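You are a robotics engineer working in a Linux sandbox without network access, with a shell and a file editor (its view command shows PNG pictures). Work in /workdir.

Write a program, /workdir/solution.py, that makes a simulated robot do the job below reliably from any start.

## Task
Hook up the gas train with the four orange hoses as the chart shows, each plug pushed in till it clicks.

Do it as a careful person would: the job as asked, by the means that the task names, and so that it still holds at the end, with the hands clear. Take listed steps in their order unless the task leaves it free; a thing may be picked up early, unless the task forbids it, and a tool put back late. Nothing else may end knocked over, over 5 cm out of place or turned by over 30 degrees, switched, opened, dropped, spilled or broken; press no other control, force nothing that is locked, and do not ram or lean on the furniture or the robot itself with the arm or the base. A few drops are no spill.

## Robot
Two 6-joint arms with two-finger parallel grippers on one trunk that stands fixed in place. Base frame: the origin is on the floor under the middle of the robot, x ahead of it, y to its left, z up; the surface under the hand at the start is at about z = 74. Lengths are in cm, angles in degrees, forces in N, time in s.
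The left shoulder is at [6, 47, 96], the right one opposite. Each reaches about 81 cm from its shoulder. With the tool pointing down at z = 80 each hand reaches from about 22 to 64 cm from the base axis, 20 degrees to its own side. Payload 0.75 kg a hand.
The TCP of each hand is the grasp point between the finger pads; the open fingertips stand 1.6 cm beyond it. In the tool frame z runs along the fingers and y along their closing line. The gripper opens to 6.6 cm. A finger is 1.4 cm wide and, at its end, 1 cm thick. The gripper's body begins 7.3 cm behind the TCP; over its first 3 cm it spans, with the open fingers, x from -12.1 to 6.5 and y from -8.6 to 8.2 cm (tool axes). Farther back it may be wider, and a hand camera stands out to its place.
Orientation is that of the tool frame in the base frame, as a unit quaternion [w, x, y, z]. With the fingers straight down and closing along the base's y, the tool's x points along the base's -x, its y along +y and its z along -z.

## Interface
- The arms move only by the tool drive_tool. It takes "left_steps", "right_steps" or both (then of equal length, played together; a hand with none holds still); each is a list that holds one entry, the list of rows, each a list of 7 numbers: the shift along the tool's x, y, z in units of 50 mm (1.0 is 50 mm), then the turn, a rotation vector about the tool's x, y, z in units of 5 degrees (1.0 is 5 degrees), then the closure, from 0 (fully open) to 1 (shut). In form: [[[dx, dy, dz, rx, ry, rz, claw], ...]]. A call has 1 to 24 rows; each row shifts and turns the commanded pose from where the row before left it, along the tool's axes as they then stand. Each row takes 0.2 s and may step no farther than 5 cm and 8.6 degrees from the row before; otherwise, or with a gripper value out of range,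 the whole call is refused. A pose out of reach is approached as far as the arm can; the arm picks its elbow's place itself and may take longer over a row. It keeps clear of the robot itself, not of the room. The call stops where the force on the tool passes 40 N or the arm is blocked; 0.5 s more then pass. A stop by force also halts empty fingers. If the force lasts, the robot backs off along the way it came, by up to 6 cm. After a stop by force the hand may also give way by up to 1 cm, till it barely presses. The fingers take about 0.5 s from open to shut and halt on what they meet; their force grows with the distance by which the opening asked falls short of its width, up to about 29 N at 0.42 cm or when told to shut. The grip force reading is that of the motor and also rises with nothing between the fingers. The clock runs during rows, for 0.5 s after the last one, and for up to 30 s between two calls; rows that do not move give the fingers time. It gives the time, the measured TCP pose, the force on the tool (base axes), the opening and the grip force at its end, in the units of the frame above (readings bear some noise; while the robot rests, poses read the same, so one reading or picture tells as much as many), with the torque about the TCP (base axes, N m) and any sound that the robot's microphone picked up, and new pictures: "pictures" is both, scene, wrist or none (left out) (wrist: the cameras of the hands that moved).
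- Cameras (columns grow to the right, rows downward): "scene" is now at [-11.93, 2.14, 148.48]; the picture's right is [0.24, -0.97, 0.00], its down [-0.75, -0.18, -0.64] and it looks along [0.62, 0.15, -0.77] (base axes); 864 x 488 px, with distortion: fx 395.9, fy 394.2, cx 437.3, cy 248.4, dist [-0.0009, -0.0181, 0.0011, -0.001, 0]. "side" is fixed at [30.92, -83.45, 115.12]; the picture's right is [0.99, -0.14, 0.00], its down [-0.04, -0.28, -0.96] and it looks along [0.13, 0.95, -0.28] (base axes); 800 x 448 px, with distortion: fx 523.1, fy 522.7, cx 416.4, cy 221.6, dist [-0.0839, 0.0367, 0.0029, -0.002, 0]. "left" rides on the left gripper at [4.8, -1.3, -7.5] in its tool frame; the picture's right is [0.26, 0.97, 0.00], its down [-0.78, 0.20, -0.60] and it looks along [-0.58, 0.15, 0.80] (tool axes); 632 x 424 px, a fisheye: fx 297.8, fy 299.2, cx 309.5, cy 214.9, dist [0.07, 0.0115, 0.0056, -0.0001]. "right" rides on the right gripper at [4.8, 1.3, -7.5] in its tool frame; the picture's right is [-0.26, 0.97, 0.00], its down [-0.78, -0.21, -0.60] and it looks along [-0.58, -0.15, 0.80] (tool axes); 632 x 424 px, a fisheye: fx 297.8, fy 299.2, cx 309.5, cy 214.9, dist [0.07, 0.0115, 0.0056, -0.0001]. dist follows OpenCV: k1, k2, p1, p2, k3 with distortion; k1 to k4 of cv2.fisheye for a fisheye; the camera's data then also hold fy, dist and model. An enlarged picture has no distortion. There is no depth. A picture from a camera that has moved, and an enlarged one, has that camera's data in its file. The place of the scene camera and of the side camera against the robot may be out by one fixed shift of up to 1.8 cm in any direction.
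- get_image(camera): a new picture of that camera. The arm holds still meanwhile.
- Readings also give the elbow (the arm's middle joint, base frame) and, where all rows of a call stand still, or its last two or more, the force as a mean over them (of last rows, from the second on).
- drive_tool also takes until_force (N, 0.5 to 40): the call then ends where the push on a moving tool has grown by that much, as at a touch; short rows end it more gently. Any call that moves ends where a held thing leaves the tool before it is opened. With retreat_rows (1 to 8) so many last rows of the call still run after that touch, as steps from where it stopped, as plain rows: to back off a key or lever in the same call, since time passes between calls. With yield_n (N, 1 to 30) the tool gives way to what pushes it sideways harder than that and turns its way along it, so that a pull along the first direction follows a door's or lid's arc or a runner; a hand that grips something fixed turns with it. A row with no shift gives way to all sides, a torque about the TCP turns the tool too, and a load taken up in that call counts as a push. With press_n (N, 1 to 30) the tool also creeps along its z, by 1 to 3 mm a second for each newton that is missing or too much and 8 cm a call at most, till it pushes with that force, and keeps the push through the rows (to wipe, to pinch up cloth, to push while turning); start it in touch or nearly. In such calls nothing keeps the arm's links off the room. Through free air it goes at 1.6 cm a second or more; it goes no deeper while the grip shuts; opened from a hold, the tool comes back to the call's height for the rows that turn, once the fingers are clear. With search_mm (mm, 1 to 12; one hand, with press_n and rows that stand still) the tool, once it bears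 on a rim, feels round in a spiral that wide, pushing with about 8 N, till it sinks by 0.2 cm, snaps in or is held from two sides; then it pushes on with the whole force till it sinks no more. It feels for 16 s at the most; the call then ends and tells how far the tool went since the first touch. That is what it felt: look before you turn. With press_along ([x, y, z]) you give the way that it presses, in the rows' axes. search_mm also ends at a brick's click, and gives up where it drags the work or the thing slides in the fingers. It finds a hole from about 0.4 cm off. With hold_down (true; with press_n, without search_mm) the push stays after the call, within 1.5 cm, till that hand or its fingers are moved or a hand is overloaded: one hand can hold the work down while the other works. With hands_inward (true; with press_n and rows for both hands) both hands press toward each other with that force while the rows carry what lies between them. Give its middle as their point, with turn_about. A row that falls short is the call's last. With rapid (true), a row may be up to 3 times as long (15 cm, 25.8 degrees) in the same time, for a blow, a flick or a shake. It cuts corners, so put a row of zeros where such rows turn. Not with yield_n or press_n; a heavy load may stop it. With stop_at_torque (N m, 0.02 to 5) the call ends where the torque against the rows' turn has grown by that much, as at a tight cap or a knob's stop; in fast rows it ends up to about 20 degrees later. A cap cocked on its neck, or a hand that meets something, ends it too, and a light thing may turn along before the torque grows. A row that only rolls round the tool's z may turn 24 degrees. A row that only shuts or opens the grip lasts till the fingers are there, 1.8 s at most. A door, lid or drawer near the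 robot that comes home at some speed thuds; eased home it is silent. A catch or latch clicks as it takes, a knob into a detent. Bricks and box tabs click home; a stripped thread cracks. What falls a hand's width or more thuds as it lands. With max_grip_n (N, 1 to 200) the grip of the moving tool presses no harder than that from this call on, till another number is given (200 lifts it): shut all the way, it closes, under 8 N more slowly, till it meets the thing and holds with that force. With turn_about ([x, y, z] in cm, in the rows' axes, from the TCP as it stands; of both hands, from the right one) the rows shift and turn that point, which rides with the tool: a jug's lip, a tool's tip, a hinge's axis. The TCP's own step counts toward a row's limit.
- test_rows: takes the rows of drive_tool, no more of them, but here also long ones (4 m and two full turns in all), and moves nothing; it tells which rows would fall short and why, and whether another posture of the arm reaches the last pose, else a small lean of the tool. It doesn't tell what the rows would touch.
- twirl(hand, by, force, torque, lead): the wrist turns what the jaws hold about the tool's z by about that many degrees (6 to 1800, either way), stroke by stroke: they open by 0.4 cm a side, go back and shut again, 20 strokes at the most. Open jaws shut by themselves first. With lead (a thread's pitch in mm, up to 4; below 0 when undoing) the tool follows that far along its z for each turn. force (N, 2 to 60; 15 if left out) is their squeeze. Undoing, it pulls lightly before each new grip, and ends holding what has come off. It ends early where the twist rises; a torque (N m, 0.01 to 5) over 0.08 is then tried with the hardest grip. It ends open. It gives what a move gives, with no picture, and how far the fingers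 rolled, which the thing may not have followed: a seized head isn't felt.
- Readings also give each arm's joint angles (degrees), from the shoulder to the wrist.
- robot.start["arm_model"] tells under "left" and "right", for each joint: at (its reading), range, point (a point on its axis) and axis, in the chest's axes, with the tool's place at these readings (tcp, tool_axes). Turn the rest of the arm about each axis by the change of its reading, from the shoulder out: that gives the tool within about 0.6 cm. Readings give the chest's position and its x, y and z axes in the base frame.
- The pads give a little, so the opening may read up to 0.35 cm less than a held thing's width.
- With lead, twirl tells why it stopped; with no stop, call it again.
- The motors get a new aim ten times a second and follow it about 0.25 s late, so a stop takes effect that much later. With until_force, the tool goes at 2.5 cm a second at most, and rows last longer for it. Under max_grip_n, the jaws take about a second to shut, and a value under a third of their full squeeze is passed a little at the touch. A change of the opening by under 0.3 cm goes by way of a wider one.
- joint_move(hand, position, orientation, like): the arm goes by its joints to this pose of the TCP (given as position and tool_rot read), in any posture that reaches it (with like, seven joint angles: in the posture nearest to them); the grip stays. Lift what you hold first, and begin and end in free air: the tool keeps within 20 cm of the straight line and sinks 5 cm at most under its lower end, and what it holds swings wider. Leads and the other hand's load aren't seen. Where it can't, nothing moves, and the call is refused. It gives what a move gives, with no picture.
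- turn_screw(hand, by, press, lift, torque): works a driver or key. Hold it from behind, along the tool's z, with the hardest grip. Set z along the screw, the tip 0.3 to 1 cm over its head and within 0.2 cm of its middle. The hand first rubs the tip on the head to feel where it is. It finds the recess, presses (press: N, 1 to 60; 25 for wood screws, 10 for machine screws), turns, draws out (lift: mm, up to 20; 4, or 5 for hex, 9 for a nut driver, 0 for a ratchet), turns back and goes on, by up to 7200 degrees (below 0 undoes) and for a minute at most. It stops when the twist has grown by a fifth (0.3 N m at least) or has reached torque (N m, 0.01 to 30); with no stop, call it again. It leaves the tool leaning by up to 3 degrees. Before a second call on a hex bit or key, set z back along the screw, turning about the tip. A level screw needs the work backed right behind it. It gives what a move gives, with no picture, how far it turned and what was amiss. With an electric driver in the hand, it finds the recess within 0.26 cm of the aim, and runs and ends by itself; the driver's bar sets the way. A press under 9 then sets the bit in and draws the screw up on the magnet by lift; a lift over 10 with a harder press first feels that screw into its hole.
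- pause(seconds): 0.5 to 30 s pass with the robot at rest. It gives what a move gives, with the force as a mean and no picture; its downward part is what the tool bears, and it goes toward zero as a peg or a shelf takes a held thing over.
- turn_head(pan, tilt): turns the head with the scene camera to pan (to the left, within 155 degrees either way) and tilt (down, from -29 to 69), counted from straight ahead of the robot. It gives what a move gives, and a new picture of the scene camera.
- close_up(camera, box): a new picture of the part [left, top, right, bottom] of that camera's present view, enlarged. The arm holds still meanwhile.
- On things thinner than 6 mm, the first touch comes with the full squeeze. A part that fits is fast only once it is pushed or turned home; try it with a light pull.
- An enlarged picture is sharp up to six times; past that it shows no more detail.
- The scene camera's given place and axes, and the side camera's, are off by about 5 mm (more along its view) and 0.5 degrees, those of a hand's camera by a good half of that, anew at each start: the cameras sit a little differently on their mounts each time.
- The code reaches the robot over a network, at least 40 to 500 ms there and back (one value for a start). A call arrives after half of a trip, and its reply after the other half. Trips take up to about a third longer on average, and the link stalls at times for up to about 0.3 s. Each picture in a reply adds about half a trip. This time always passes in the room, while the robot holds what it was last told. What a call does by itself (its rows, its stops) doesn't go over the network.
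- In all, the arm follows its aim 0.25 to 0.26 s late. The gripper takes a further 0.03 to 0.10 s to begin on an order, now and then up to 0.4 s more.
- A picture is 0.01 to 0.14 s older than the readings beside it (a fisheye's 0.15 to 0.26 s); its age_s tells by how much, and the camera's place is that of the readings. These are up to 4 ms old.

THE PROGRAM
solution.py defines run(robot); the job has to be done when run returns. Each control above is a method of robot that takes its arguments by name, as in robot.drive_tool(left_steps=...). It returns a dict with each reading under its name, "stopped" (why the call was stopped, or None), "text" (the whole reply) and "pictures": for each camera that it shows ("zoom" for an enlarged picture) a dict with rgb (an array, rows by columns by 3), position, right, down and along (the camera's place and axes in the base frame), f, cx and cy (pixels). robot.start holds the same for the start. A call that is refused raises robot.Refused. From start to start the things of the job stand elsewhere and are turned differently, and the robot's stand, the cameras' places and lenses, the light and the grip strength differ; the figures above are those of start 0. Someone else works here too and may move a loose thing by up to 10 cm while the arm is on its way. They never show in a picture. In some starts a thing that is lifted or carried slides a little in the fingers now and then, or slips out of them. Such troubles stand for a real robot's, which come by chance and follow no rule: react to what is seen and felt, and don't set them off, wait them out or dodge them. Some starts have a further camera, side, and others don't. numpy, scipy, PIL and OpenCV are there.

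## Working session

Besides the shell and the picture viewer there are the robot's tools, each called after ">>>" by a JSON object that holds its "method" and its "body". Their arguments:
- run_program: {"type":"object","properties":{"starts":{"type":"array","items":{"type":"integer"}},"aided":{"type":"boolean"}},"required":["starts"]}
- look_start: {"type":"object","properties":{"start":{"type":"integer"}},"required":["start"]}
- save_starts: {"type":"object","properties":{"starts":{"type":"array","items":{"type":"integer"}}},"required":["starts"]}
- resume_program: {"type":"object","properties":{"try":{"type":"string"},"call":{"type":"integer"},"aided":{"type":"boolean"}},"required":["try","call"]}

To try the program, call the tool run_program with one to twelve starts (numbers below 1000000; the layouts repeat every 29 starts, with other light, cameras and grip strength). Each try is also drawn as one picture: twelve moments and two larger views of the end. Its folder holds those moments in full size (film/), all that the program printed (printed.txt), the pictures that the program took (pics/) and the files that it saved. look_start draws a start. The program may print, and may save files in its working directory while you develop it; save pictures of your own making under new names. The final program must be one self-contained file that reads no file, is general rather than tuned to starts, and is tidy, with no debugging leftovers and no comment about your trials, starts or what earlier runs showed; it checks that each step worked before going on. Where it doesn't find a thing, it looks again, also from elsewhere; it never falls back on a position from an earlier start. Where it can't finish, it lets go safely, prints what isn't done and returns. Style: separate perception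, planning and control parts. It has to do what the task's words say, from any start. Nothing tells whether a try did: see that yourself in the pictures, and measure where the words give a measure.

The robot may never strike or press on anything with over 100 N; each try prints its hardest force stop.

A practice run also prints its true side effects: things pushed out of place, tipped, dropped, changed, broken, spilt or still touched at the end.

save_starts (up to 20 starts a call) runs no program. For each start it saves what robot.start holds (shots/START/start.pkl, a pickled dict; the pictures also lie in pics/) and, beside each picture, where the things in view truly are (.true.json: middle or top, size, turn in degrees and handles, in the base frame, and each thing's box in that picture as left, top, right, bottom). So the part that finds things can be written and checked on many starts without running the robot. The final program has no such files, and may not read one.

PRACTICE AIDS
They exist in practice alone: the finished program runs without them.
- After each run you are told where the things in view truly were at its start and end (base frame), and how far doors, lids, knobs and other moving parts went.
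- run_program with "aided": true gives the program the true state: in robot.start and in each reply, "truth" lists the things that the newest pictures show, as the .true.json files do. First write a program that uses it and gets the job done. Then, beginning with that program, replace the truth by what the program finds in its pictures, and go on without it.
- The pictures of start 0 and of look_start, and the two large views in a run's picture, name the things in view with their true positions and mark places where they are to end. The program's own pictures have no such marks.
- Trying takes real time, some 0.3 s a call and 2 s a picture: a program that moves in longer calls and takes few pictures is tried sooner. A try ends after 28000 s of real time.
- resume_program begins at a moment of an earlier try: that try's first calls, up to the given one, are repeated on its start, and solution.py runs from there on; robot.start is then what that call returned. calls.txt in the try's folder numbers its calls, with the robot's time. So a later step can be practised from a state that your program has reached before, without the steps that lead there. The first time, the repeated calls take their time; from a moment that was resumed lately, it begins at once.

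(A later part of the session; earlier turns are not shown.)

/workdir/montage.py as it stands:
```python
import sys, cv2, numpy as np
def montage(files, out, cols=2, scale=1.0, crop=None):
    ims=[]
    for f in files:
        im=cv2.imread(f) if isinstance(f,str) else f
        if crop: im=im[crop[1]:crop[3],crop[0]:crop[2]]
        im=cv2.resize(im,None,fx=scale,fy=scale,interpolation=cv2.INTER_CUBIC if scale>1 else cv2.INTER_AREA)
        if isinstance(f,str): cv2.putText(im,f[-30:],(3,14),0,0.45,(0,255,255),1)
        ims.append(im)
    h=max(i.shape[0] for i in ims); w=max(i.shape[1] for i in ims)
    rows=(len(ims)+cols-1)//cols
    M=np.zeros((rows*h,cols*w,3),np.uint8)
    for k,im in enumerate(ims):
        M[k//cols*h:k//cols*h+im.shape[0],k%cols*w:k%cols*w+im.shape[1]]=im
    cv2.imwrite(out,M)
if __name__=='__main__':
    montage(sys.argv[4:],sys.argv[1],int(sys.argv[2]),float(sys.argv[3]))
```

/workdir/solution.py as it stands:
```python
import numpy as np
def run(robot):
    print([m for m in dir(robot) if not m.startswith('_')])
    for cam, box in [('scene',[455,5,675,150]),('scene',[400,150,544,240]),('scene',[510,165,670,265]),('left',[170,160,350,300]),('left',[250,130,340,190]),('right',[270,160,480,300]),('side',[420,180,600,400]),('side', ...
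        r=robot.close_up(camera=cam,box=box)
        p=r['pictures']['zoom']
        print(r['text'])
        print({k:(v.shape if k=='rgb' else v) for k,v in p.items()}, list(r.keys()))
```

>>> {"method": "run_program", "body": {"starts": [0], "aided": true}}

```text
start 0: the program ran to its end; ended at 1 s after 9 calls; force stops 0; side effects: none; picture: runs/003_start0/film.png
truly, at the start (base frame, cm): orange hose middle [45.3, 0.4, 74.4]; hose plug middle [45.4, 15.9, 74.7], turned 180.0 degrees; hose plug middle [45.3, -15.1, 74.7], turned 180.0 degrees; orange hose middle [42.2, -7.0, 74.4]; hose plug middle [39.5, 8.3, 74.7], turned -170.0 degrees; hose plug middle [44.9, -22.3, 74.7], turned -170.0 degrees; orange hose middle [29.7, 0.0, 74.4]; hose plug middle [26.2, 15.1, 74.7], turned -170.0 degrees; hose plug middle [34.7, -14.5, 74.7], turned -157.0 degrees; orange hose middle [32.3, -9.3, 74.8]; hose plug middle [38.8, 4.8, 75.3], turned 158.0 degrees; hose plug middle [26.6, -23.7, 74.9], turned 159.0 degrees; ampoule case middle [38.5, 42.0, 74.9], turned -10.0 degrees
truly, at the end (base frame, cm): orange hose middle [45.3, 0.4, 74.4]; hose plug middle [45.4, 15.9, 74.7], turned 180.0 degrees; hose plug middle [45.3, -15.1, 74.7], turned 180.0 degrees; orange hose middle [42.2, -7.0, 74.4]; hose plug middle [39.5, 8.3, 74.7], turned -170.0 degrees; hose plug middle [44.9, -22.3, 74.7], turned -170.0 degrees; orange hose middle [29.7, 0.0, 74.4]; hose plug middle [26.2, 15.1, 74.7], turned -170.0 degrees; hose plug middle [34.7, -14.5, 74.7], turned -157.0 degrees; orange hose middle [32.3, -9.3, 74.8]; hose plug middle [38.8, 4.8, 75.3], turned 158.0 degrees; hose plug middle [26.6, -23.7, 74.9], turned 159.0 degrees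; ampoule case middle [38.5, 42.0, 74.9], turned -10.0 degrees
 -306.9, 'cy': 406.1, 'age_s': 0.032, 'rgb': (486, 864, 3)} ['stopped', 'text', '4.82 times; it has an f, cx and cy of its own', 'truth', 'pictures']
3.27 times; it has an f, cx and cy of its own
{'position': array([ 27.36,  13.58, 113.27]), 'right': array([-0.2529,  0.9674,  0.0177]), 'down': array([0.7836, 0.194 , 0.5903]), 'along': array([ 0.5676,  0.1631, -0.807 ]), 'f': 974.9, 'cx': 495.5, 'cy': 261.2, 'age_s': 0.183, 'rgb': (632, 632, 3)} ['stopped', 'text', '3.27 times; it has an f, cx and cy of its own', 'truth', 'pictures']
6.81 times; it has an f, cx and cy of its own
{'position': array([ 27.36,  13.58, 113.27]), 'right': array([-0.2529,  0.9674,  0.0177]), 'down': array([0.7836, 0.194 , 0.5903]), 'along': array([ 0.5676,  0.1631, -0.807 ]), 'f': 2029.5, 'cx': 418.7, 'cy': 698.0, 'age_s': 0.213, 'rgb': (632, 632, 3)} ['stopped', 'text', '6.81 times; it has an f, cx and cy of its own', 'truth', 'pictures']
2.73 times; it has an f, cx and cy of its own
{'position': array([ 31.25, -20.01, 110.68]), 'right': array([ 0.253 ,  0.9673, -0.0212]), 'down': array([ 0.7855, -0.1926,  0.5881]), 'along': array([ 0.5648, -0.1654, -0.8085]), 'f': 813.0, 'cx': 110.6, 'cy': 268.8, 'age_s': 0.225, 'rgb': (632, 632, 3)} ['stopped', 'text', '2.73 times; it has an f, cx and cy of its own', 'truth', 'pictures']
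2.00 times; it has an f, cx and cy of its own
{'position': array([ 30.92, -83.45, 115.12]), 'right': array([ 0.9908, -0.1351,  0.    ]), 'down': array([-0.0381, -0.2796, -0.9594]), 'along': array([ 0.1296,  0.9506, -0.2822]), 'f': 1047.3, 'cx': 208.9, 'cy': 84.6, 'age_s': 0.062, 'rgb': (448, 800, 3)} ['stopped', 'text', '2.00 times; it has an f, cx and cy of its own', 'truth', 'pictures']
5.50 times; it has an f, cx and cy of its own
{'position': array([ 30.92, -83.45, 115.12]), 'right': array([ 0.9908, -0.1351,  0.    ]), 'down': array([-0.0381, -0.2796, -0.9594]), 'along': array([ 0.1296,  0.9506, -0.2822]), 'f': 2876.0, 'cx': 684.4, 'cy': -542.0, 'age_s': 0.105, 'rgb': (448, 800, 3)} ['stopped', 'text', '5.50 times; it has an f, cx and cy of its own', 'truth', 'pictures']
2.05 times; it has an f, cx and cy of its own
{'position': array([ 30.92, -83.45, 115.12]), 'right': array([ 0.9908, -0.1351,  0.    ]), 'down': array([-0.0381, -0.2796, -0.9594]), 'along': array([ 0.1296,  0.9506, -0.2822]), 'f': 1069.8, 'cx': -96.1, 'cy': 304.4, 'age_s': 0.081, 'rgb': (448, 800, 3)} ['stopped', 'text', '2.05 times; it has an f, cx and cy of its own', 'truth', 'pictures']
```

```bash
cd /workdir; ls runs/003_start0 runs/003_start0/*/; head -c 1500 runs/003_start0/printed.txt; cat runs/003_start0/calls.txt; python3 montage.py v/a.png 2 1 runs/003_start0/pics/00[1237]*zoom*.png;  python3 montage.py v/b.png 3 1 runs/003_start0/pics/00[456]*zoom*.png runs/003_start0/pics/008*zoom*.png
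```

```text
runs/003_start0:
calls.txt
film
film.png
pics
printed.txt
solution.py

runs/003_start0/film/:
00_0s.png
01_0s.png
02_0s.png
03_0s.png
04_0s.png
05_0s.png
06_1s.png
07_1s.png
08_1s.png
09_1s.png
10_1s.png
11_1s.png

runs/003_start0/pics/:
000_left.json
000_left.png
000_right.json
000_right.png
000_scene.json
000_scene.png
000_side.json
000_side.png
001_zoom.json
001_zoom.png
002_zoom.json
002_zoom.png
003_zoom.json
003_zoom.png
004_zoom.json
004_zoom.png
005_zoom.json
005_zoom.png
006_zoom.json
006_zoom.png
007_zoom.json
007_zoom.png
008_zoom.json
008_zoom.png
009_zoom.json
009_zoom.png
['Refused', 'start']
3.26 times; it has an f, cx and cy of its own
{'position': array([-11.93,   2.14, 148.48]), 'right': array([ 0.2373, -0.9714,  0.    ]), 'down': array([-0.7495, -0.1831, -0.6362]), 'along': array([ 0.6181,  0.151 , -0.7715]), 'f': 1289.5, 'cx': 10.0, 'cy': 808.6, 'age_s': 0.036, 'rgb': (486, 864, 3)} ['stopped', 'text', '3.26 times; it has an f, cx and cy of its own', 'truth', 'pictures']
5.37 times; it has an f, cx and cy of its own
{'position': array([-11.93,   2.14, 148.48]), 'right': array([ 0.2373, -0.9714,  0.    ]), 'down': array([-0.7495, -0.1831, -0.6362]), 'along': array([ 0.6181,  0.151 , -0.7715]), 'f': 2124.5, 'cx': 245.0, 'cy': 531.4, 'age_s': 0.022, 'rgb': (486, 864, 3)} ['stopped', 'text', '5.37 times; it has an f, cx and cy of its own', 'truth', 'pictures']
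4.82 times; it has an f, cx and cy of its own
{'position': array([-11.93,   2.14, 148.48]), 'right': array([ 0.2373, -0.9714,  0.    ]), 'down': array([-0.7495, -0.1831, -0.6362]), 'along': array([ 0.6181,  0.151 , -0.7715]), 'f': 1906.6, 'cx': -306.9, 'cy': 406.1, 'age_s': 0.032, 'rgb': (486, 864, 3)} ['stopped', 'text', '4.82 times; it has an f, cx and cy of its own', 'truth', 'pictures']
3.27 times; it has an f, cx and cy of its own
{'position': array([ 27.36,  13.58, 113.27]), 'right': array([-0.2529,  0.9674,  0.0177]), 'down': array([0.7836, 0.194 , 0.5903]), 'along': array([ 0.5676,  0.1631, -0.807 ]), 'f': 974.9, 'cx': 495.5, 'cy': 261.2, 'age_s': 0.183, 'rgb': (632, 632, 3)} [1 0.1 s close_up
2 0.2 s close_up
3 0.3 s close_up
4 0.5 s close_up
5 0.6 s close_up
6 0.7 s close_up
7 0.8 s close_up
8 0.9 s close_up
9 1.1 s close_up
```

View /workdir/v/a.png

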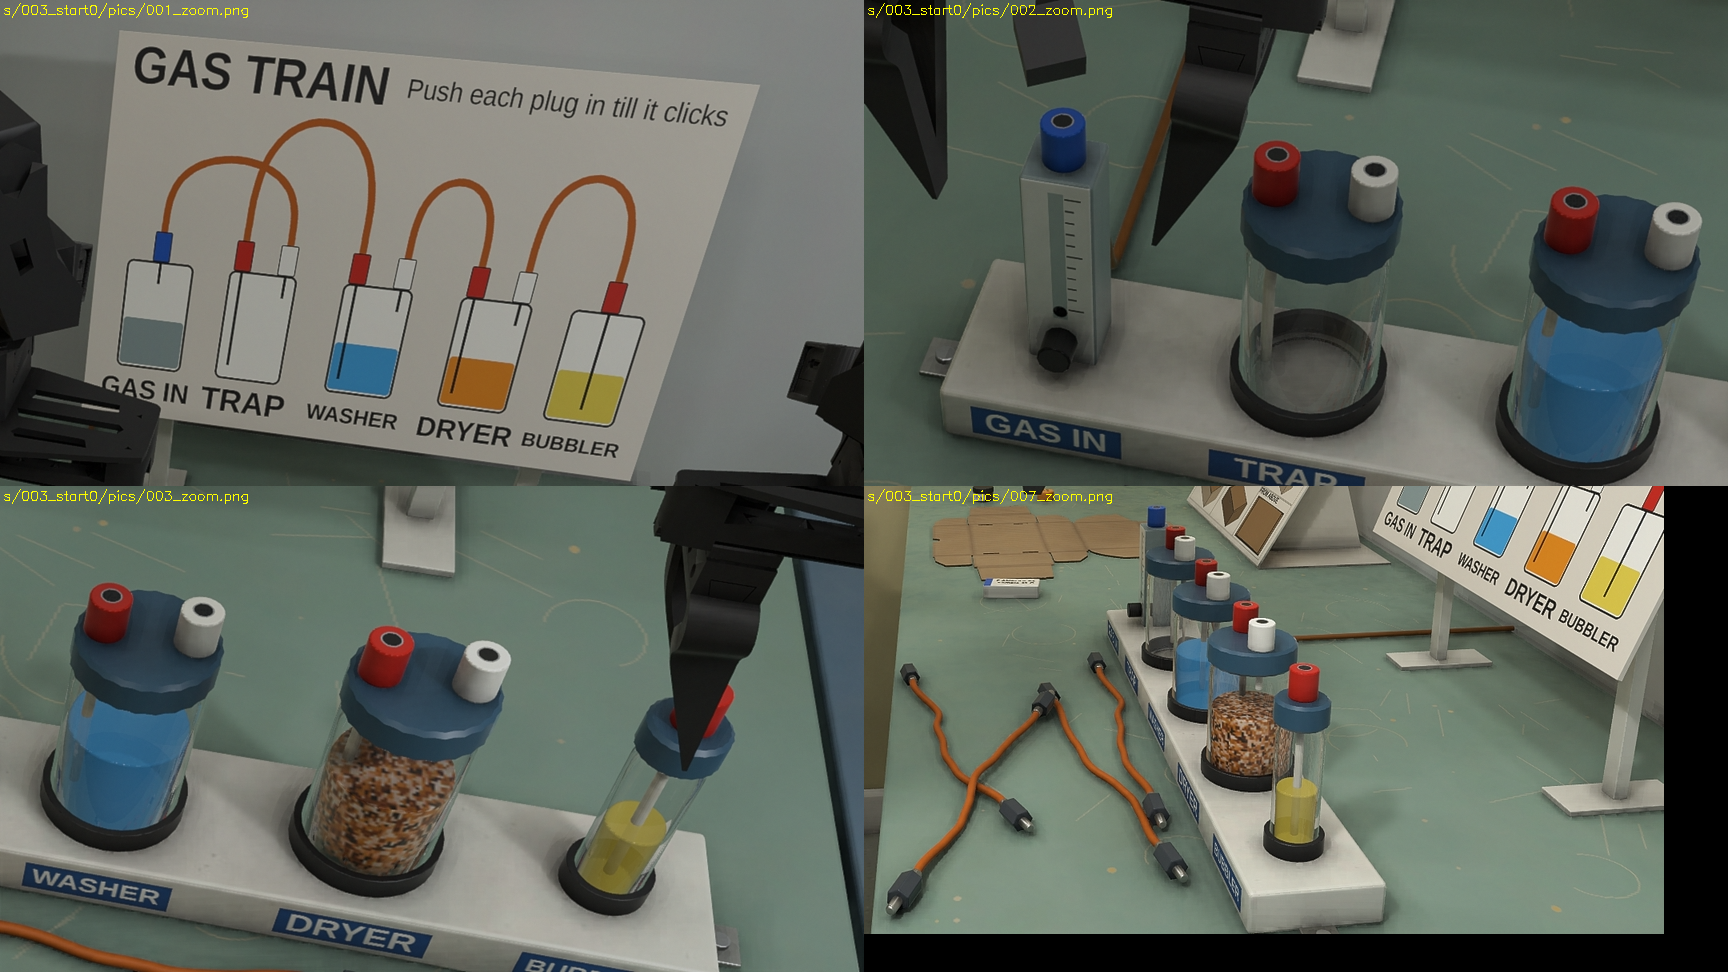

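View /workdir/v/b.png

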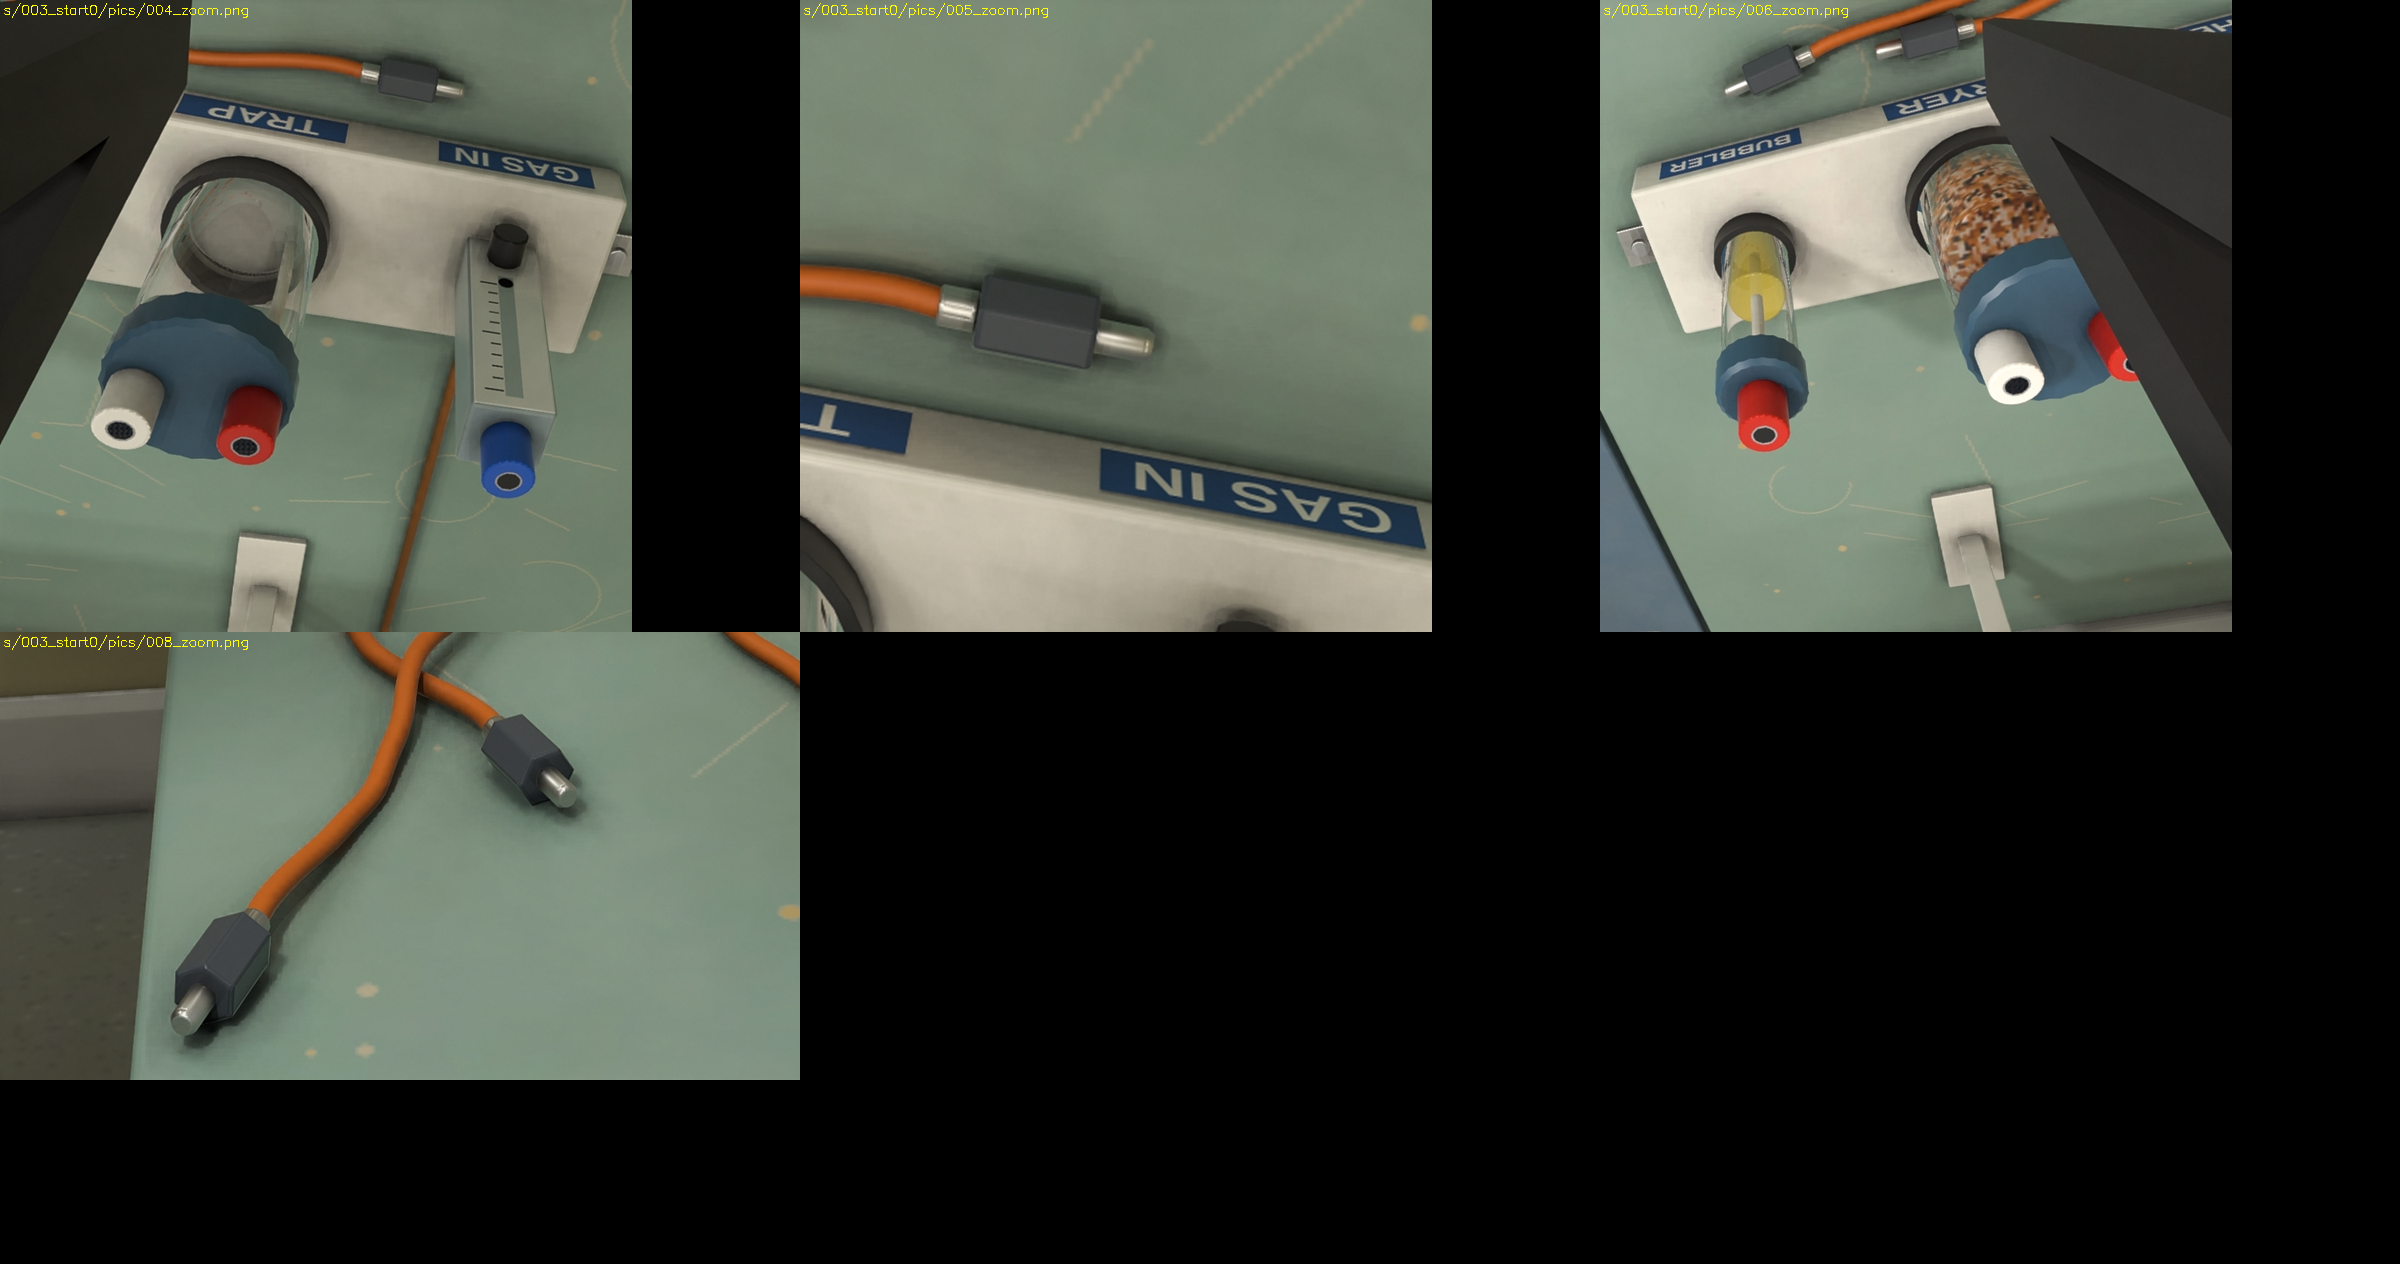

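```bash
cd /workdir; cat > camlib.py <<'E'
import numpy as np, cv2, json, pickle
from scipy.spatial.transform import Rotation as Rot
from scipy.optimize import least_squares
class Cam:
    def __init__(s,p):
        s.p=np.array(p['position'],float); s.R=np.array([p['right'],p['down'],p['along']],float).T
        u,_,vt=np.linalg.svd(s.R); s.R=u@vt
        s.K=np.array([[p['f'],0,p['cx']],[0,p.get('fy',p['f']),p['cy']],[0,0,1.]])
        s.dist=np.array(p['dist'],float) if 'dist' in p else None
        s.fish=p.get('model')=='fisheye'; s.rgb=p.get('rgb')
    def proj(s,P):
        P=np.atleast_2d(np.array(P,float)); Q=(P-s.p)@s.R
        if s.fish:
            r=np.hypot(Q[:,0],Q[:,1])+1e-12; t=np.arctan2(r,Q[:,2]); k=s.dist
            td=t*(1+k[0]*t**2+k[1]*t**4+k[2]*t**6+k[3]*t**8)
            xy=Q[:,:2]*(td/r)[:,None]
            return xy*[s.K[0,0],s.K[1,1]]+s.K[:2,2]
        return cv2.projectPoints(Q,np.zeros(3),np.zeros(3),s.K,s.dist)[0][:,0]
    def ray(s,uv):
        uv=np.atleast_2d(np.array(uv,float))[:,None,:]
        xy=(cv2.fisheye.undistortPoints(uv,s.K,s.dist) if s.fish else cv2.undistortPoints(uv,s.K,s.dist))[:,0]
        d=np.c_[xy,np.ones(len(xy))]@s.R.T
        return d/np.linalg.norm(d,axis=1)[:,None]
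    def onz(s,uv,z):
        d=s.ray(uv); return s.p+d*((z-s.p[2])/d[:,2])[:,None]
def load(f):
    f=f.replace('.png','').replace('.json','')
    p=json.load(open(f+'.json')); p['rgb']=cv2.imread(f+'.png')[:,:,::-1].copy(); return p
def tri(cams,uvs):
    A=np.zeros((3,3));b=np.zeros(3)
    for c,uv in zip(cams,uvs):
        d=c.ray(uv)[0]; M=np.eye(3)-np.outer(d,d); A+=M; b+=M@c.p
    return np.linalg.solve(A,b)
E
python3 - <<'E'
from camlib import *
np.set_printoptions(precision=2,suppress=True,linewidth=200)
d='runs/003_start0/pics/'
c2,c3,c7=[Cam(load(d+f'00{i}_zoom')) for i in (2,3,7)]
side={'gas':(1157-864,508-486),'tr':(1175-864,528-486),'tw':(1185-864,539-486),'wr':(1206-864,562-486),'ww':(1218-864,575-486),'dr':(1246-864,605-486),'dw':(1262-864,623-486),'b':(1304-864,668-486)}
sc={'gas':(c2,(1062-864,121)),'tr':(c2,(1277-864,154)),'tw':(c2,(1375-864,169)),'wr':(c2,(1575-864,201)),'ww':(c2,(1677-864,217)),'dr':(c3,(391,640-486)),'dw':(c3,(489,655-486))}
for k in sc: print(k,tri([sc[k][0],c7],[sc[k][1],side[k]]))
# plate edge
s=Cam(load('shots/0/pics/000_scene')); 
for s_ in range(29):
  out=[]
  for cam in ('left','right','scene','side'):
    c=Cam(load(f'shots/{s_}/pics/000_{cam}'))
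    T=[t for t in json.load(open(f'shots/{s_}/pics/000_{cam}.true.json'))['things'] if t['name']=='hose plug']
    h,w=c.rgb.shape[:2]
    T=[t for t in T if t['box'][0]>2 and t['box'][1]>2 and t['box'][2]<w-2 and t['box'][3]<h-2]
    if len(T)<3: out.append(f'{cam} --'); continue
    P=np.array([t['centre'] for t in T]); uv=np.array([[(t['box'][0]+t['box'][2])/2,(t['box'][1]+t['box'][3])/2] for t in T])
    a=c.ray(uv); b=P-c.p; b/=np.linalg.norm(b,axis=1)[:,None]
    r,rs=Rot.align_vectors(b,a)
    out.append(f'{cam} {np.degrees(r.as_rotvec())} {np.degrees(rs)/len(T)**.5:.2f}')
  print(s_,*out)
E
```

```text
gas [54.22 20.36 91.14]
tr [54.04 11.31 91.29]
tw [54.06  7.3  91.26]
wr [53.94 -0.72 91.35]
ww [53.89 -4.71 91.39]
dr [ 53.8  -12.73  91.46]
dw [ 53.74 -16.8   91.5 ]
0 left [ 1.42  0.76 -1.44] 0.14 right [ 0.42  1.6  -1.67] 0.28 scene [0.38 1.73 0.35] 0.12 side [-0.66  0.81  0.64] 0.19
1 left [2.19 1.63 1.13] 0.44 right [-0.99 -1.94 -1.74] 0.24 scene [-0.4   0.67 -0.52] 0.08 side [0.17 0.61 0.2 ] 0.06
2 left -- right [ 1.59  1.79 -0.29] 0.23 scene [-0.76  0.94 -0.58] 0.17 side [-0.35  0.2   0.19] 0.07
3 left [ 1.22  2.32 -0.52] 0.33 right [ 0.69  2.58 -0.75] 0.16 scene [-0.35 -0.1   0.22] 0.08 side [ 0.49 -0.55  0.05] 0.12
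4 left [-2.05  2.86 -0.02] 0.20 right [-1.19 -0.06 -1.38] 0.08 scene [-0.85  1.39  0.04] 0.12 side [ 0.2   0.44 -0.13] 0.05
5 left [ 0.8  -0.93  0.19] 0.15 right [-0.81  0.13 -3.12] 0.07 scene [0.48 0.01 0.39] 0.07 side [ 0.5   0.08 -0.26] 0.16
6 left [ 1.41 -1.84 -4.96] 0.09 right [ 1.07 -0.55 -2.01] 0.13 scene [-0.16  1.22  0.14] 0.08 side [ 0.27  1.09 -0.01] 0.14
7 left [ 0.96 -1.9   0.15] 0.25 right [ 1.34 -1.98  0.44] 0.25 scene [-0.58  0.59 -0.55] 0.19 side [ 0.08 -0.15 -0.14] 0.09
8 left [-2.85 -0.71  1.92] 0.20 right [-1.11 -0.33 -1.57] 0.14 scene [0.04 0.62 0.5 ] 0.12 side [ 0.39  0.57 -0.07] 0.15
9 left [ 1.82 -0.68 -2.27] 0.13 right [2.05 3.38 2.94] 0.44 scene [0.3  0.79 0.12] 0.05 side [0.22 0.96 0.34] 0.10
10 left [0.97 2.17 1.68] 0.11 right [ 0.7  -1.41  1.29] 0.32 scene [-0.14  0.09 -0.14] 0.09 side [ 0.46  0.82 -0.24] 0.14
11 left [ 3.57 -0.64 -1.44] 0.15 right [-0.94 -2.01  3.05] 0.07 scene [ 0.27  0.6  -0.13] 0.12 side [-0.33  0.63  0.08] 0.09Traceback (most recent call last):
  File "<stdin>", line 16, in <module>
KeyError: 'box'
```

```bash
cd /workdir; cat > base.py <<'E'
import numpy as np, pickle
from scipy.spatial.transform import Rotation as Rot
np.set_printoptions(precision=2,suppress=True,linewidth=200)
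def pose(r,h):
    q=r[h+'_tool_rot']; return np.array(r[h+'_position'],float), Rot.from_quat([q[1],q[2],q[3],q[0]]).as_matrix()
def rows_to(p0,R0,p1,R1,claw,step=4.0,turn=7.5,n=None):
    rv=Rot.from_matrix(R0.T@R1).as_rotvec()
    n=n or max(1,int(np.ceil(max(np.linalg.norm(p1-p0)/step,np.degrees(np.linalg.norm(rv))/turn))))
    rows=[];R=R0
    for i in range(n):
        rows.append([*(R.T@(p1-p0)/n/5),*(np.degrees(rv)/n/5),claw]); R=R@Rot.from_rotvec(rv/n).as_matrix()
    return [[float(x) for x in r] for r in rows]
DOWN=np.diag([-1.,1,-1])
def rz(a): return Rot.from_euler('z',a,degrees=True).as_matrix()
def ry(a): return Rot.from_euler('y',a,degrees=True).as_matrix()
def rx(a): return Rot.from_euler('x',a,degrees=True).as_matrix()
E
cat base.py > solution.py; cat >> solution.py <<'E'
def run(robot):
    r=robot.start
    def show(r,h,p=None,R=None):
        pm,Rm=pose(r,h)
        print(r['time'],h,pm,None if p is None else (pm-p,np.degrees(Rot.from_matrix(Rm@R.T).as_rotvec())),r[h+'_wrist_force'],r[h+'_joint angles'],r['stopped'])
    for i in range(3):
        r=robot.drive_tool(right_steps=[[[0,0,0,0,0,0,0]]*2]); show(r,'right')
    print(r['text'])
    p,R=pose(r,'right'); pl,Rl=pose(r,'left')
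    p1=np.array([33,-35,100.]); 
    r=robot.drive_tool(right_steps=[rows_to(p,R,p1,DOWN,0,n=8)],left_steps=[rows_to(pl,Rl,np.array([33,38,100.]),DOWN,0,n=8)],pictures='scene'); show(r,'right',p1,DOWN); show(r,'left',np.array([33,38,100.]),DOWN)
    r=robot.pause(seconds=1); show(r,'right',p1,DOWN)
    robot.close_up(camera='side',box=[150,0,750,336])
    p=p1;R=DOWN
    for d in [(0,0,-.2),(0,0,-.2),(0,0,-.2),(0,0,.2),(0,0,.2),(0,0,.2),(.2,0,0),(.2,0,0),(.2,0,0),(-.2,0,0),(-.2,0,0),(-.2,0,0),(0,.2,0),(0,.2,0),(0,.2,0),(0,0,-10),(0,0,10),(0,10,0),(0,-10,0)]:
        p1=p+d
        r=robot.drive_tool(right_steps=[rows_to(p,R,p1,R,0)]); print(d,end=' '); show(r,'right',p1,R); p=p1
    p1=np.array([33,-25,90.])
    r=robot.drive_tool(right_steps=[rows_to(p,R,p1,R,0.75)],pictures='both'); show(r,'right',p1,R); p=p1
    robot.close_up(camera='side',box=[250,50,700,350])
    R1=rz(90)@DOWN
    r=robot.drive_tool(right_steps=[rows_to(p,R,p1,R1,0.75)],pictures='both'); show(r,'right',p1,R1); R=R1
    robot.close_up(camera='side',box=[250,50,700,350])
    print(robot.test_rows(right_steps=[[[0,0,-8,0,0,0,0],[0,0,0,0,10,0,0]]]))
E
```

```text
(no output)
```

>>> {"method": "run_program", "body": {"starts": [0]}}

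```text
start 0: the program ran to its end; ended at 28 s after 30 calls; force stops 0; side effects: none; picture: runs/004_start0/film.png
truly, at the start (base frame, cm): orange hose middle [45.3, 0.4, 74.4]; hose plug middle [45.4, 15.9, 74.7], turned 180.0 degrees; hose plug middle [45.3, -15.1, 74.7], turned 180.0 degrees; orange hose middle [42.2, -7.0, 74.4]; hose plug middle [39.5, 8.3, 74.7], turned -170.0 degrees; hose plug middle [44.9, -22.3, 74.7], turned -170.0 degrees; orange hose middle [29.7, 0.0, 74.4]; hose plug middle [26.2, 15.1, 74.7], turned -170.0 degrees; hose plug middle [34.7, -14.5, 74.7], turned -157.0 degrees; orange hose middle [32.3, -9.3, 74.8]; hose plug middle [38.8, 4.8, 75.3], turned 158.0 degrees; hose plug middle [26.6, -23.7, 74.9], turned 159.0 degrees; ampoule case middle [38.5, 42.0, 74.9], turned -10.0 degrees
truly, at the end (base frame, cm): orange hose middle [45.3, 0.4, 74.4]; hose plug middle [45.4, 15.9, 74.7], turned 180.0 degrees; hose plug middle [45.3, -15.1, 74.7], turned 180.0 degrees; orange hose middle [42.2, -7.0, 74.4]; hose plug middle [39.5, 8.3, 74.7], turned -170.0 degrees; hose plug middle [44.9, -22.3, 74.7], turned -170.0 degrees; orange hose middle [29.7, 0.0, 74.4]; hose plug middle [26.2, 15.1, 74.7], turned -170.0 degrees; hose plug middle [34.7, -14.5, 74.7], turned -157.0 degrees; orange hose middle [32.3, -9.3, 74.8]; hose plug middle [38.8, 4.8, 75.3], turned 158.0 degrees; hose plug middle [26.6, -23.7, 74.9], turned 159.0 degrees; ampoule case middle [38.5, 42.0, 74.9], turned -10.0 degrees; brown mailer right inner wall middle [39.8, 51.3, 74.1], turned to 0.0 degrees (shut 90.0, open 0.0); brown mailer right wall top middle [39.8, 54.5, 74.1], turned to 0.0 degrees (shut 90.0, open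 0.0); brown mailer right front ear middle [31.6, 58.6, 74.1], turned to -0.0 degrees (shut 90.0, open 0.0)
truly, parts that move: brown mailer right inner wall turns from 90 (shut) to 0 (open) degrees: 0 at the start, 0 to 0 on the way, 0 at the end; brown mailer right wall top turns from 90 (shut) to 0 (open) degrees: 0 at the start, 0 to 0 on the way, 0 at the end; brown mailer right front ear turns from 90 (shut) to 0 (open) degrees: -0 at the start, -0 to -0 on the way, -0 at the end
11])) [-4.1, -0.8, -2.4] [23.7, -10.4, 0.0, 113.4, 0.3, 77.1, 23.7] None
(-0.2, 0, 0) 14.8 right [ 33.19 -34.95  99.88] (array([-0.21,  0.05, -0.12]), array([ 0.34,  0.11, -0.11])) [-2.6, 0.0, -1.2] [23.7, -10.3, 0.0, 113.2, 0.3, 77.1, 23.7] None
(-0.2, 0, 0) 15.5 right [ 33.23 -34.93  99.89] (array([ 0.03,  0.07, -0.11]), array([ 0.34,  0.  , -0.11])) [1.8, 1.0, 1.0] [23.7, -10.3, 0.0, 113.2, 0.3, 76.9, 23.7] None
(-0.2, 0, 0) 16.3 right [ 33.16 -34.95  99.88] (array([ 0.16,  0.05, -0.12]), array([ 0.34,  0.  , -0.11])) [5.1, 2.2, 1.4] [23.7, -10.4, 0.0, 113.4, 0.3, 76.9, 23.7] None
(0, 0.2, 0) 17.2 right [ 33.12 -34.9   99.87] (array([ 0.12, -0.1 , -0.13]), array([ 0.34,  0.  , -0.34])) [3.7, 0.9, -0.1] [23.8, -10.4, 0.0, 113.4, 0.3, 76.9, 24.0] None
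(0, 0.2, 0) 18.0 right [ 32.98 -34.71  99.86] (array([-0.02, -0.11, -0.14]), array([ 0.34,  0.11, -0.34])) [1.4, -0.5, -2.4] [24.3, -10.4, 0.0, 113.4, 0.3, 77.1, 24.5] None
(0, 0.2, 0) 18.8 right [ 32.94 -34.59  99.88] (array([-0.06, -0.19, -0.12]), array([ 0.34,  0.23, -0.34])) [0.8, -1.1, -1.1] [24.5, -10.4, 0.0, 113.4, 0.3, 77.1, 24.7] None
(0, 0, -10) 19.9 right [ 33.48 -34.36  90.45] (array([0.48, 0.04, 0.45]), array([ 0.57, -0.57, -0.46])) [1.0, -0.2, 2.2] [24.5, -2.8, 0.0, 124.7, 0.3, 57.4, 24.8] None
(0, 0, 10) 21.2 right [ 32.86 -34.5   99.62] (array([-0.14, -0.1 , -0.38]), array([ 0.11,  0.69, -0.23])) [0.2, -0.2, -2.5] [24.7, -10.0, 0.0, 113.4, 0.4, 77.2, 24.7] None
(0, 10, 0) 22.4 right [ 32.88 -24.85 100.14] (array([-0.12, -0.45,  0.14]), array([ 0.23,  0.  , -0.23])) [-3.0, -3.7, -2.0] [39.4, -1.1, 0.0, 102.6, 0.2, 78.4, 39.5] None
(0, -10, 0) 23.6 right [ 33.17 -34.31 100.01] (array([0.17, 0.09, 0.01]), array([ 0.23, -0.11,  0.  ])) [3.9, 1.6, 0.9] [24.9, -10.0, 0.0, 112.6, 0.2, 77.2, 24.8] None
24.9 right [ 32.9  -25.18  90.15] (array([-0.1 , -0.18,  0.15]), array([-0.11,  0.11,  0.  ])) [-3.3, -3.0, -0.5] [39.1, 5.5, 0.0, 114.9, 0.0, 59.8, 39.0] None
28.1 right [ 33.12 -24.99  90.1 ] (array([0.12, 0.01, 0.1 ]), array([ 0.24, -0.41, -0.49])) [0.3, -0.5, 0.9] [39.1, 5.6, 0.0, 114.8, -0.1, 59.1, -50.4] None
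{'stopped': None, 'text': 'right hand would fall short: row 1, 2 (row 1: joint 5 at its end (1 is at the shoulder); short by 7.4 cm and 0.0 degrees; no clear posture reaches the last pose from here)', 'right hand would fall short': 'row 1, 2 (row 1: joint 5 at its end (1 is at the shoulder); short by 7.4 cm and 0.0 degrees; no clear posture reaches the last pose from here)', 'pictures': {}}
```

```bash
cd /workdir; cut -c1-200 runs/004_start0/printed.txt | head -40; ls runs/004_start0/pics/*.png; python3 montage.py v/a.png 2 1 runs/004_start0/pics/*zoom*.png runs/004_start0/pics/004_scene.png
```

```text
1.1 right [ 35.85 -21.48 103.09] None [-1.6, -1.3, -0.2] [40.6, 7.4, 0.0, 86.3, 0.0, 87.7, 40.3] None
2.0 right [ 35.85 -21.48 103.09] None [-2.0, -0.8, 0.1] [40.6, 7.4, 0.0, 86.2, 0.0, 87.7, 40.3] None
3.0 right [ 35.85 -21.47 103.1 ] None [-1.3, -1.4, -1.4] [40.6, 7.4, 0.0, 86.2, 0.0, 87.7, 40.3] None
time: 3.0
left_position: [32.14, 14.92, 105.78]
left_tool_rot: [-0.007, 0.001, 1.0, 0.009]
left_wrist_force: [-1.0, -0.5, -0.4]
left_mean force: [0.04, -0.01, -0.27]
left_torque: [-0.06, -0.05, -0.01]
left_width: 6.58
left_grip_force: 0.2
left_joint angles: [50.8, 11.6, 0.0, 75.4, 0.0, 94.2, 50.6]
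left_elbow: [13.61, 37.64, 124.33]
right_position: [35.85, -21.47, 103.1]
right_tool_rot: [-0.009, -0.002, 1.0, -0.008]
right_wrist_force: [-1.3, -1.4, -1.4]
right_mean force: [-1.16, -0.95, -1.12]
right_torque: [0.06, -0.06, -0.01]
right_width: 6.61
right_grip_force: 0.1
right_joint angles: [40.6, 7.4, 0.0, 86.2, 0.0, 87.7, 40.3]
right_elbow: [13.52, -40.76, 125.31]
right joints allow a turn about the tool's z of: [130.0, -210.0]
chest position: [0.0, -0.01, 96.0]
chest axes: [[1.0, 0.0, 0.0], [0.0, 1.0, 0.0], [0.0, 0.0, 1.0]]
head pan, tilt: [13.7, 50.5]
5.3 right [ 32.86 -34.67 100.01] (array([-0.14,  0.33,  0.01]), array([ 0.23,  0.11, -0.23])) [4.1, 2.2, 1.1] [24.5, -10.7, 0.0, 113.4, 0.3, 77.4, 24.5] None
5.3 left [33.23 37.74 99.9 ] (array([ 0.23, -0.26, -0.1 ]), array([-0.34,  0.34,  0.11])) [3.9, -2.0, 0.5] [18.4, -12.0, 0.0, 115.0, 0.5, 77.2, 18.3] None
6.9 right [ 32.84 -34.68 100.  ] (array([-0.16,  0.32,  0.  ]), array([ 0.23,  0.23, -0.23])) [4.1, 2.8, 0.8] [24.5, -10.7, 0.0, 113.4, 0.3, 77.4, 24.5] None
(0, 0, -0.2) 7.8 right [ 32.94 -34.67  99.9 ] (array([-0.06,  0.33,  0.1 ]), array([ 0.46, -0.23, -0.11])) [2.8, 1.8, 1.4] [24.4, -10.7, 0.0, 113.7, 0.3, 76.8, 24.4] None
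(0, 0, -0.2) 8.6 right [ 32.96 -34.71  99.71] (array([-0.04,  0.29,  0.11]), array([ 0.46, -0.34, -0.11])) [2.2, 2.3, 2.2] [24.3, -10.7, 0.0, 114.0, 0.3, 76.3, 24.2] None
(0, 0, -0.2) 9.3 right [ 32.97 -34.74  99.6 ] (array([-0.03,  0.26,  0.2 ]), array([ 0.46, -0.34, -0.11])) [1.6, 2.6, 2.3] [24.3, -10.7, 0.0, 114.2, 0.3, 76.0, 24.2] None
(0, 0, 0.2) 10.1 right [ 32.95 -34.84  99.62] (array([-0.05,  0.16,  0.02]), array([ 0.34, -0.23, -0.11])) [1.3, 1.9, -0.2] [24.1, -10.7, 0.0, 114.2, 0.3, 76.1, 24.1] None
(0, 0, 0.2) 10.9 right [ 32.9  -34.85  99.59] (array([-0.1 ,  0.15, -0.21]), array([ 0.34, -0.11, -0.11])) [1.2, 0.3, -0.4] [24.1, -10.7, 0.0, 114.2, 0.3, 76.3, 24.1] None
(0, 0, 0.2) 11.7 right [ 32.73 -34.92  99.62] (array([-0.27,  0.08, -0.38]), array([ 0.11,  0.34, -0.11])) [-0.9, -0.3, -2.4] [24.1, -10.7, 0.0, 114.2, 0.3, 76.9, 24.1] None
(0.2, 0, 0) 12.4 right [ 32.82 -34.89  99.82] (array([-0.38,  0.11, -0.18]), array([ 0.23,  0.23, -0.11])) [-3.7, -1.1, -2.7] [24.1, -10.7, 0.0, 113.8, 0.3, 77.0, 24.0] None
(0.2, 0, 0) 13.2 right [ 33.   -34.96  99.92] (array([-0.4 ,  0.04, -0.08]), array([ 0.34,  0.11, -0.11])) [-3.5, -1.7, -1.5] [23.8, -10.7, 0.0, 113.6, 0.3, 77.1, 23.8] None
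(0.2, 0, 0) 14.0 right [ 33.11 -34.98  99.88] (array([-0.49,  0.02, -0.12]), array([ 0.34,  0.11, -0.11])) [-4.1, -0.8, -2.4] [23.7, -10.4, 0.0, 113.4, 0.3, 77.1, 23.7] None
(-0.2, 0, 0) 14.8 right [ 33.19 -34.95  99.88] (array([-0.21,  0.05, -0.12]), array([ 0.34,  0.11, -0.11])) [-2.6, 0.0, -1.2] [23.7, -10.3, 0.0, 113.2, 0.3, 77.1, 23.7] None
(-0.2, 0, 0) 15.5 right [ 33.23 -34.93  99.89] (array([ 0.03,  0.07, -0.11]), array([ 0.34,  0.  , -0.11])) [1.8, 1.0, 1.0] [23.7, -10.3, 0.0, 113.2, 0.3, 76.9, 23.7] None
runs/004_start0/pics/000_left.png
runs/004_start0/pics/000_right.png
runs/004_start0/pics/000_scene.png
runs/004_start0/pics/000_side.png
runs/004_start0/pics/004_scene.png
runs/004_start0/pics/006_zoom.png
runs/004_start0/pics/029_right.png
runs/004_start0/pics/029_scene.png
runs/004_start0/pics/030_zoom.png
runs/004_start0/pics/031_right.png
runs/004_start0/pics/031_scene.png
runs/004_start0/pics/032_zoom.png
```

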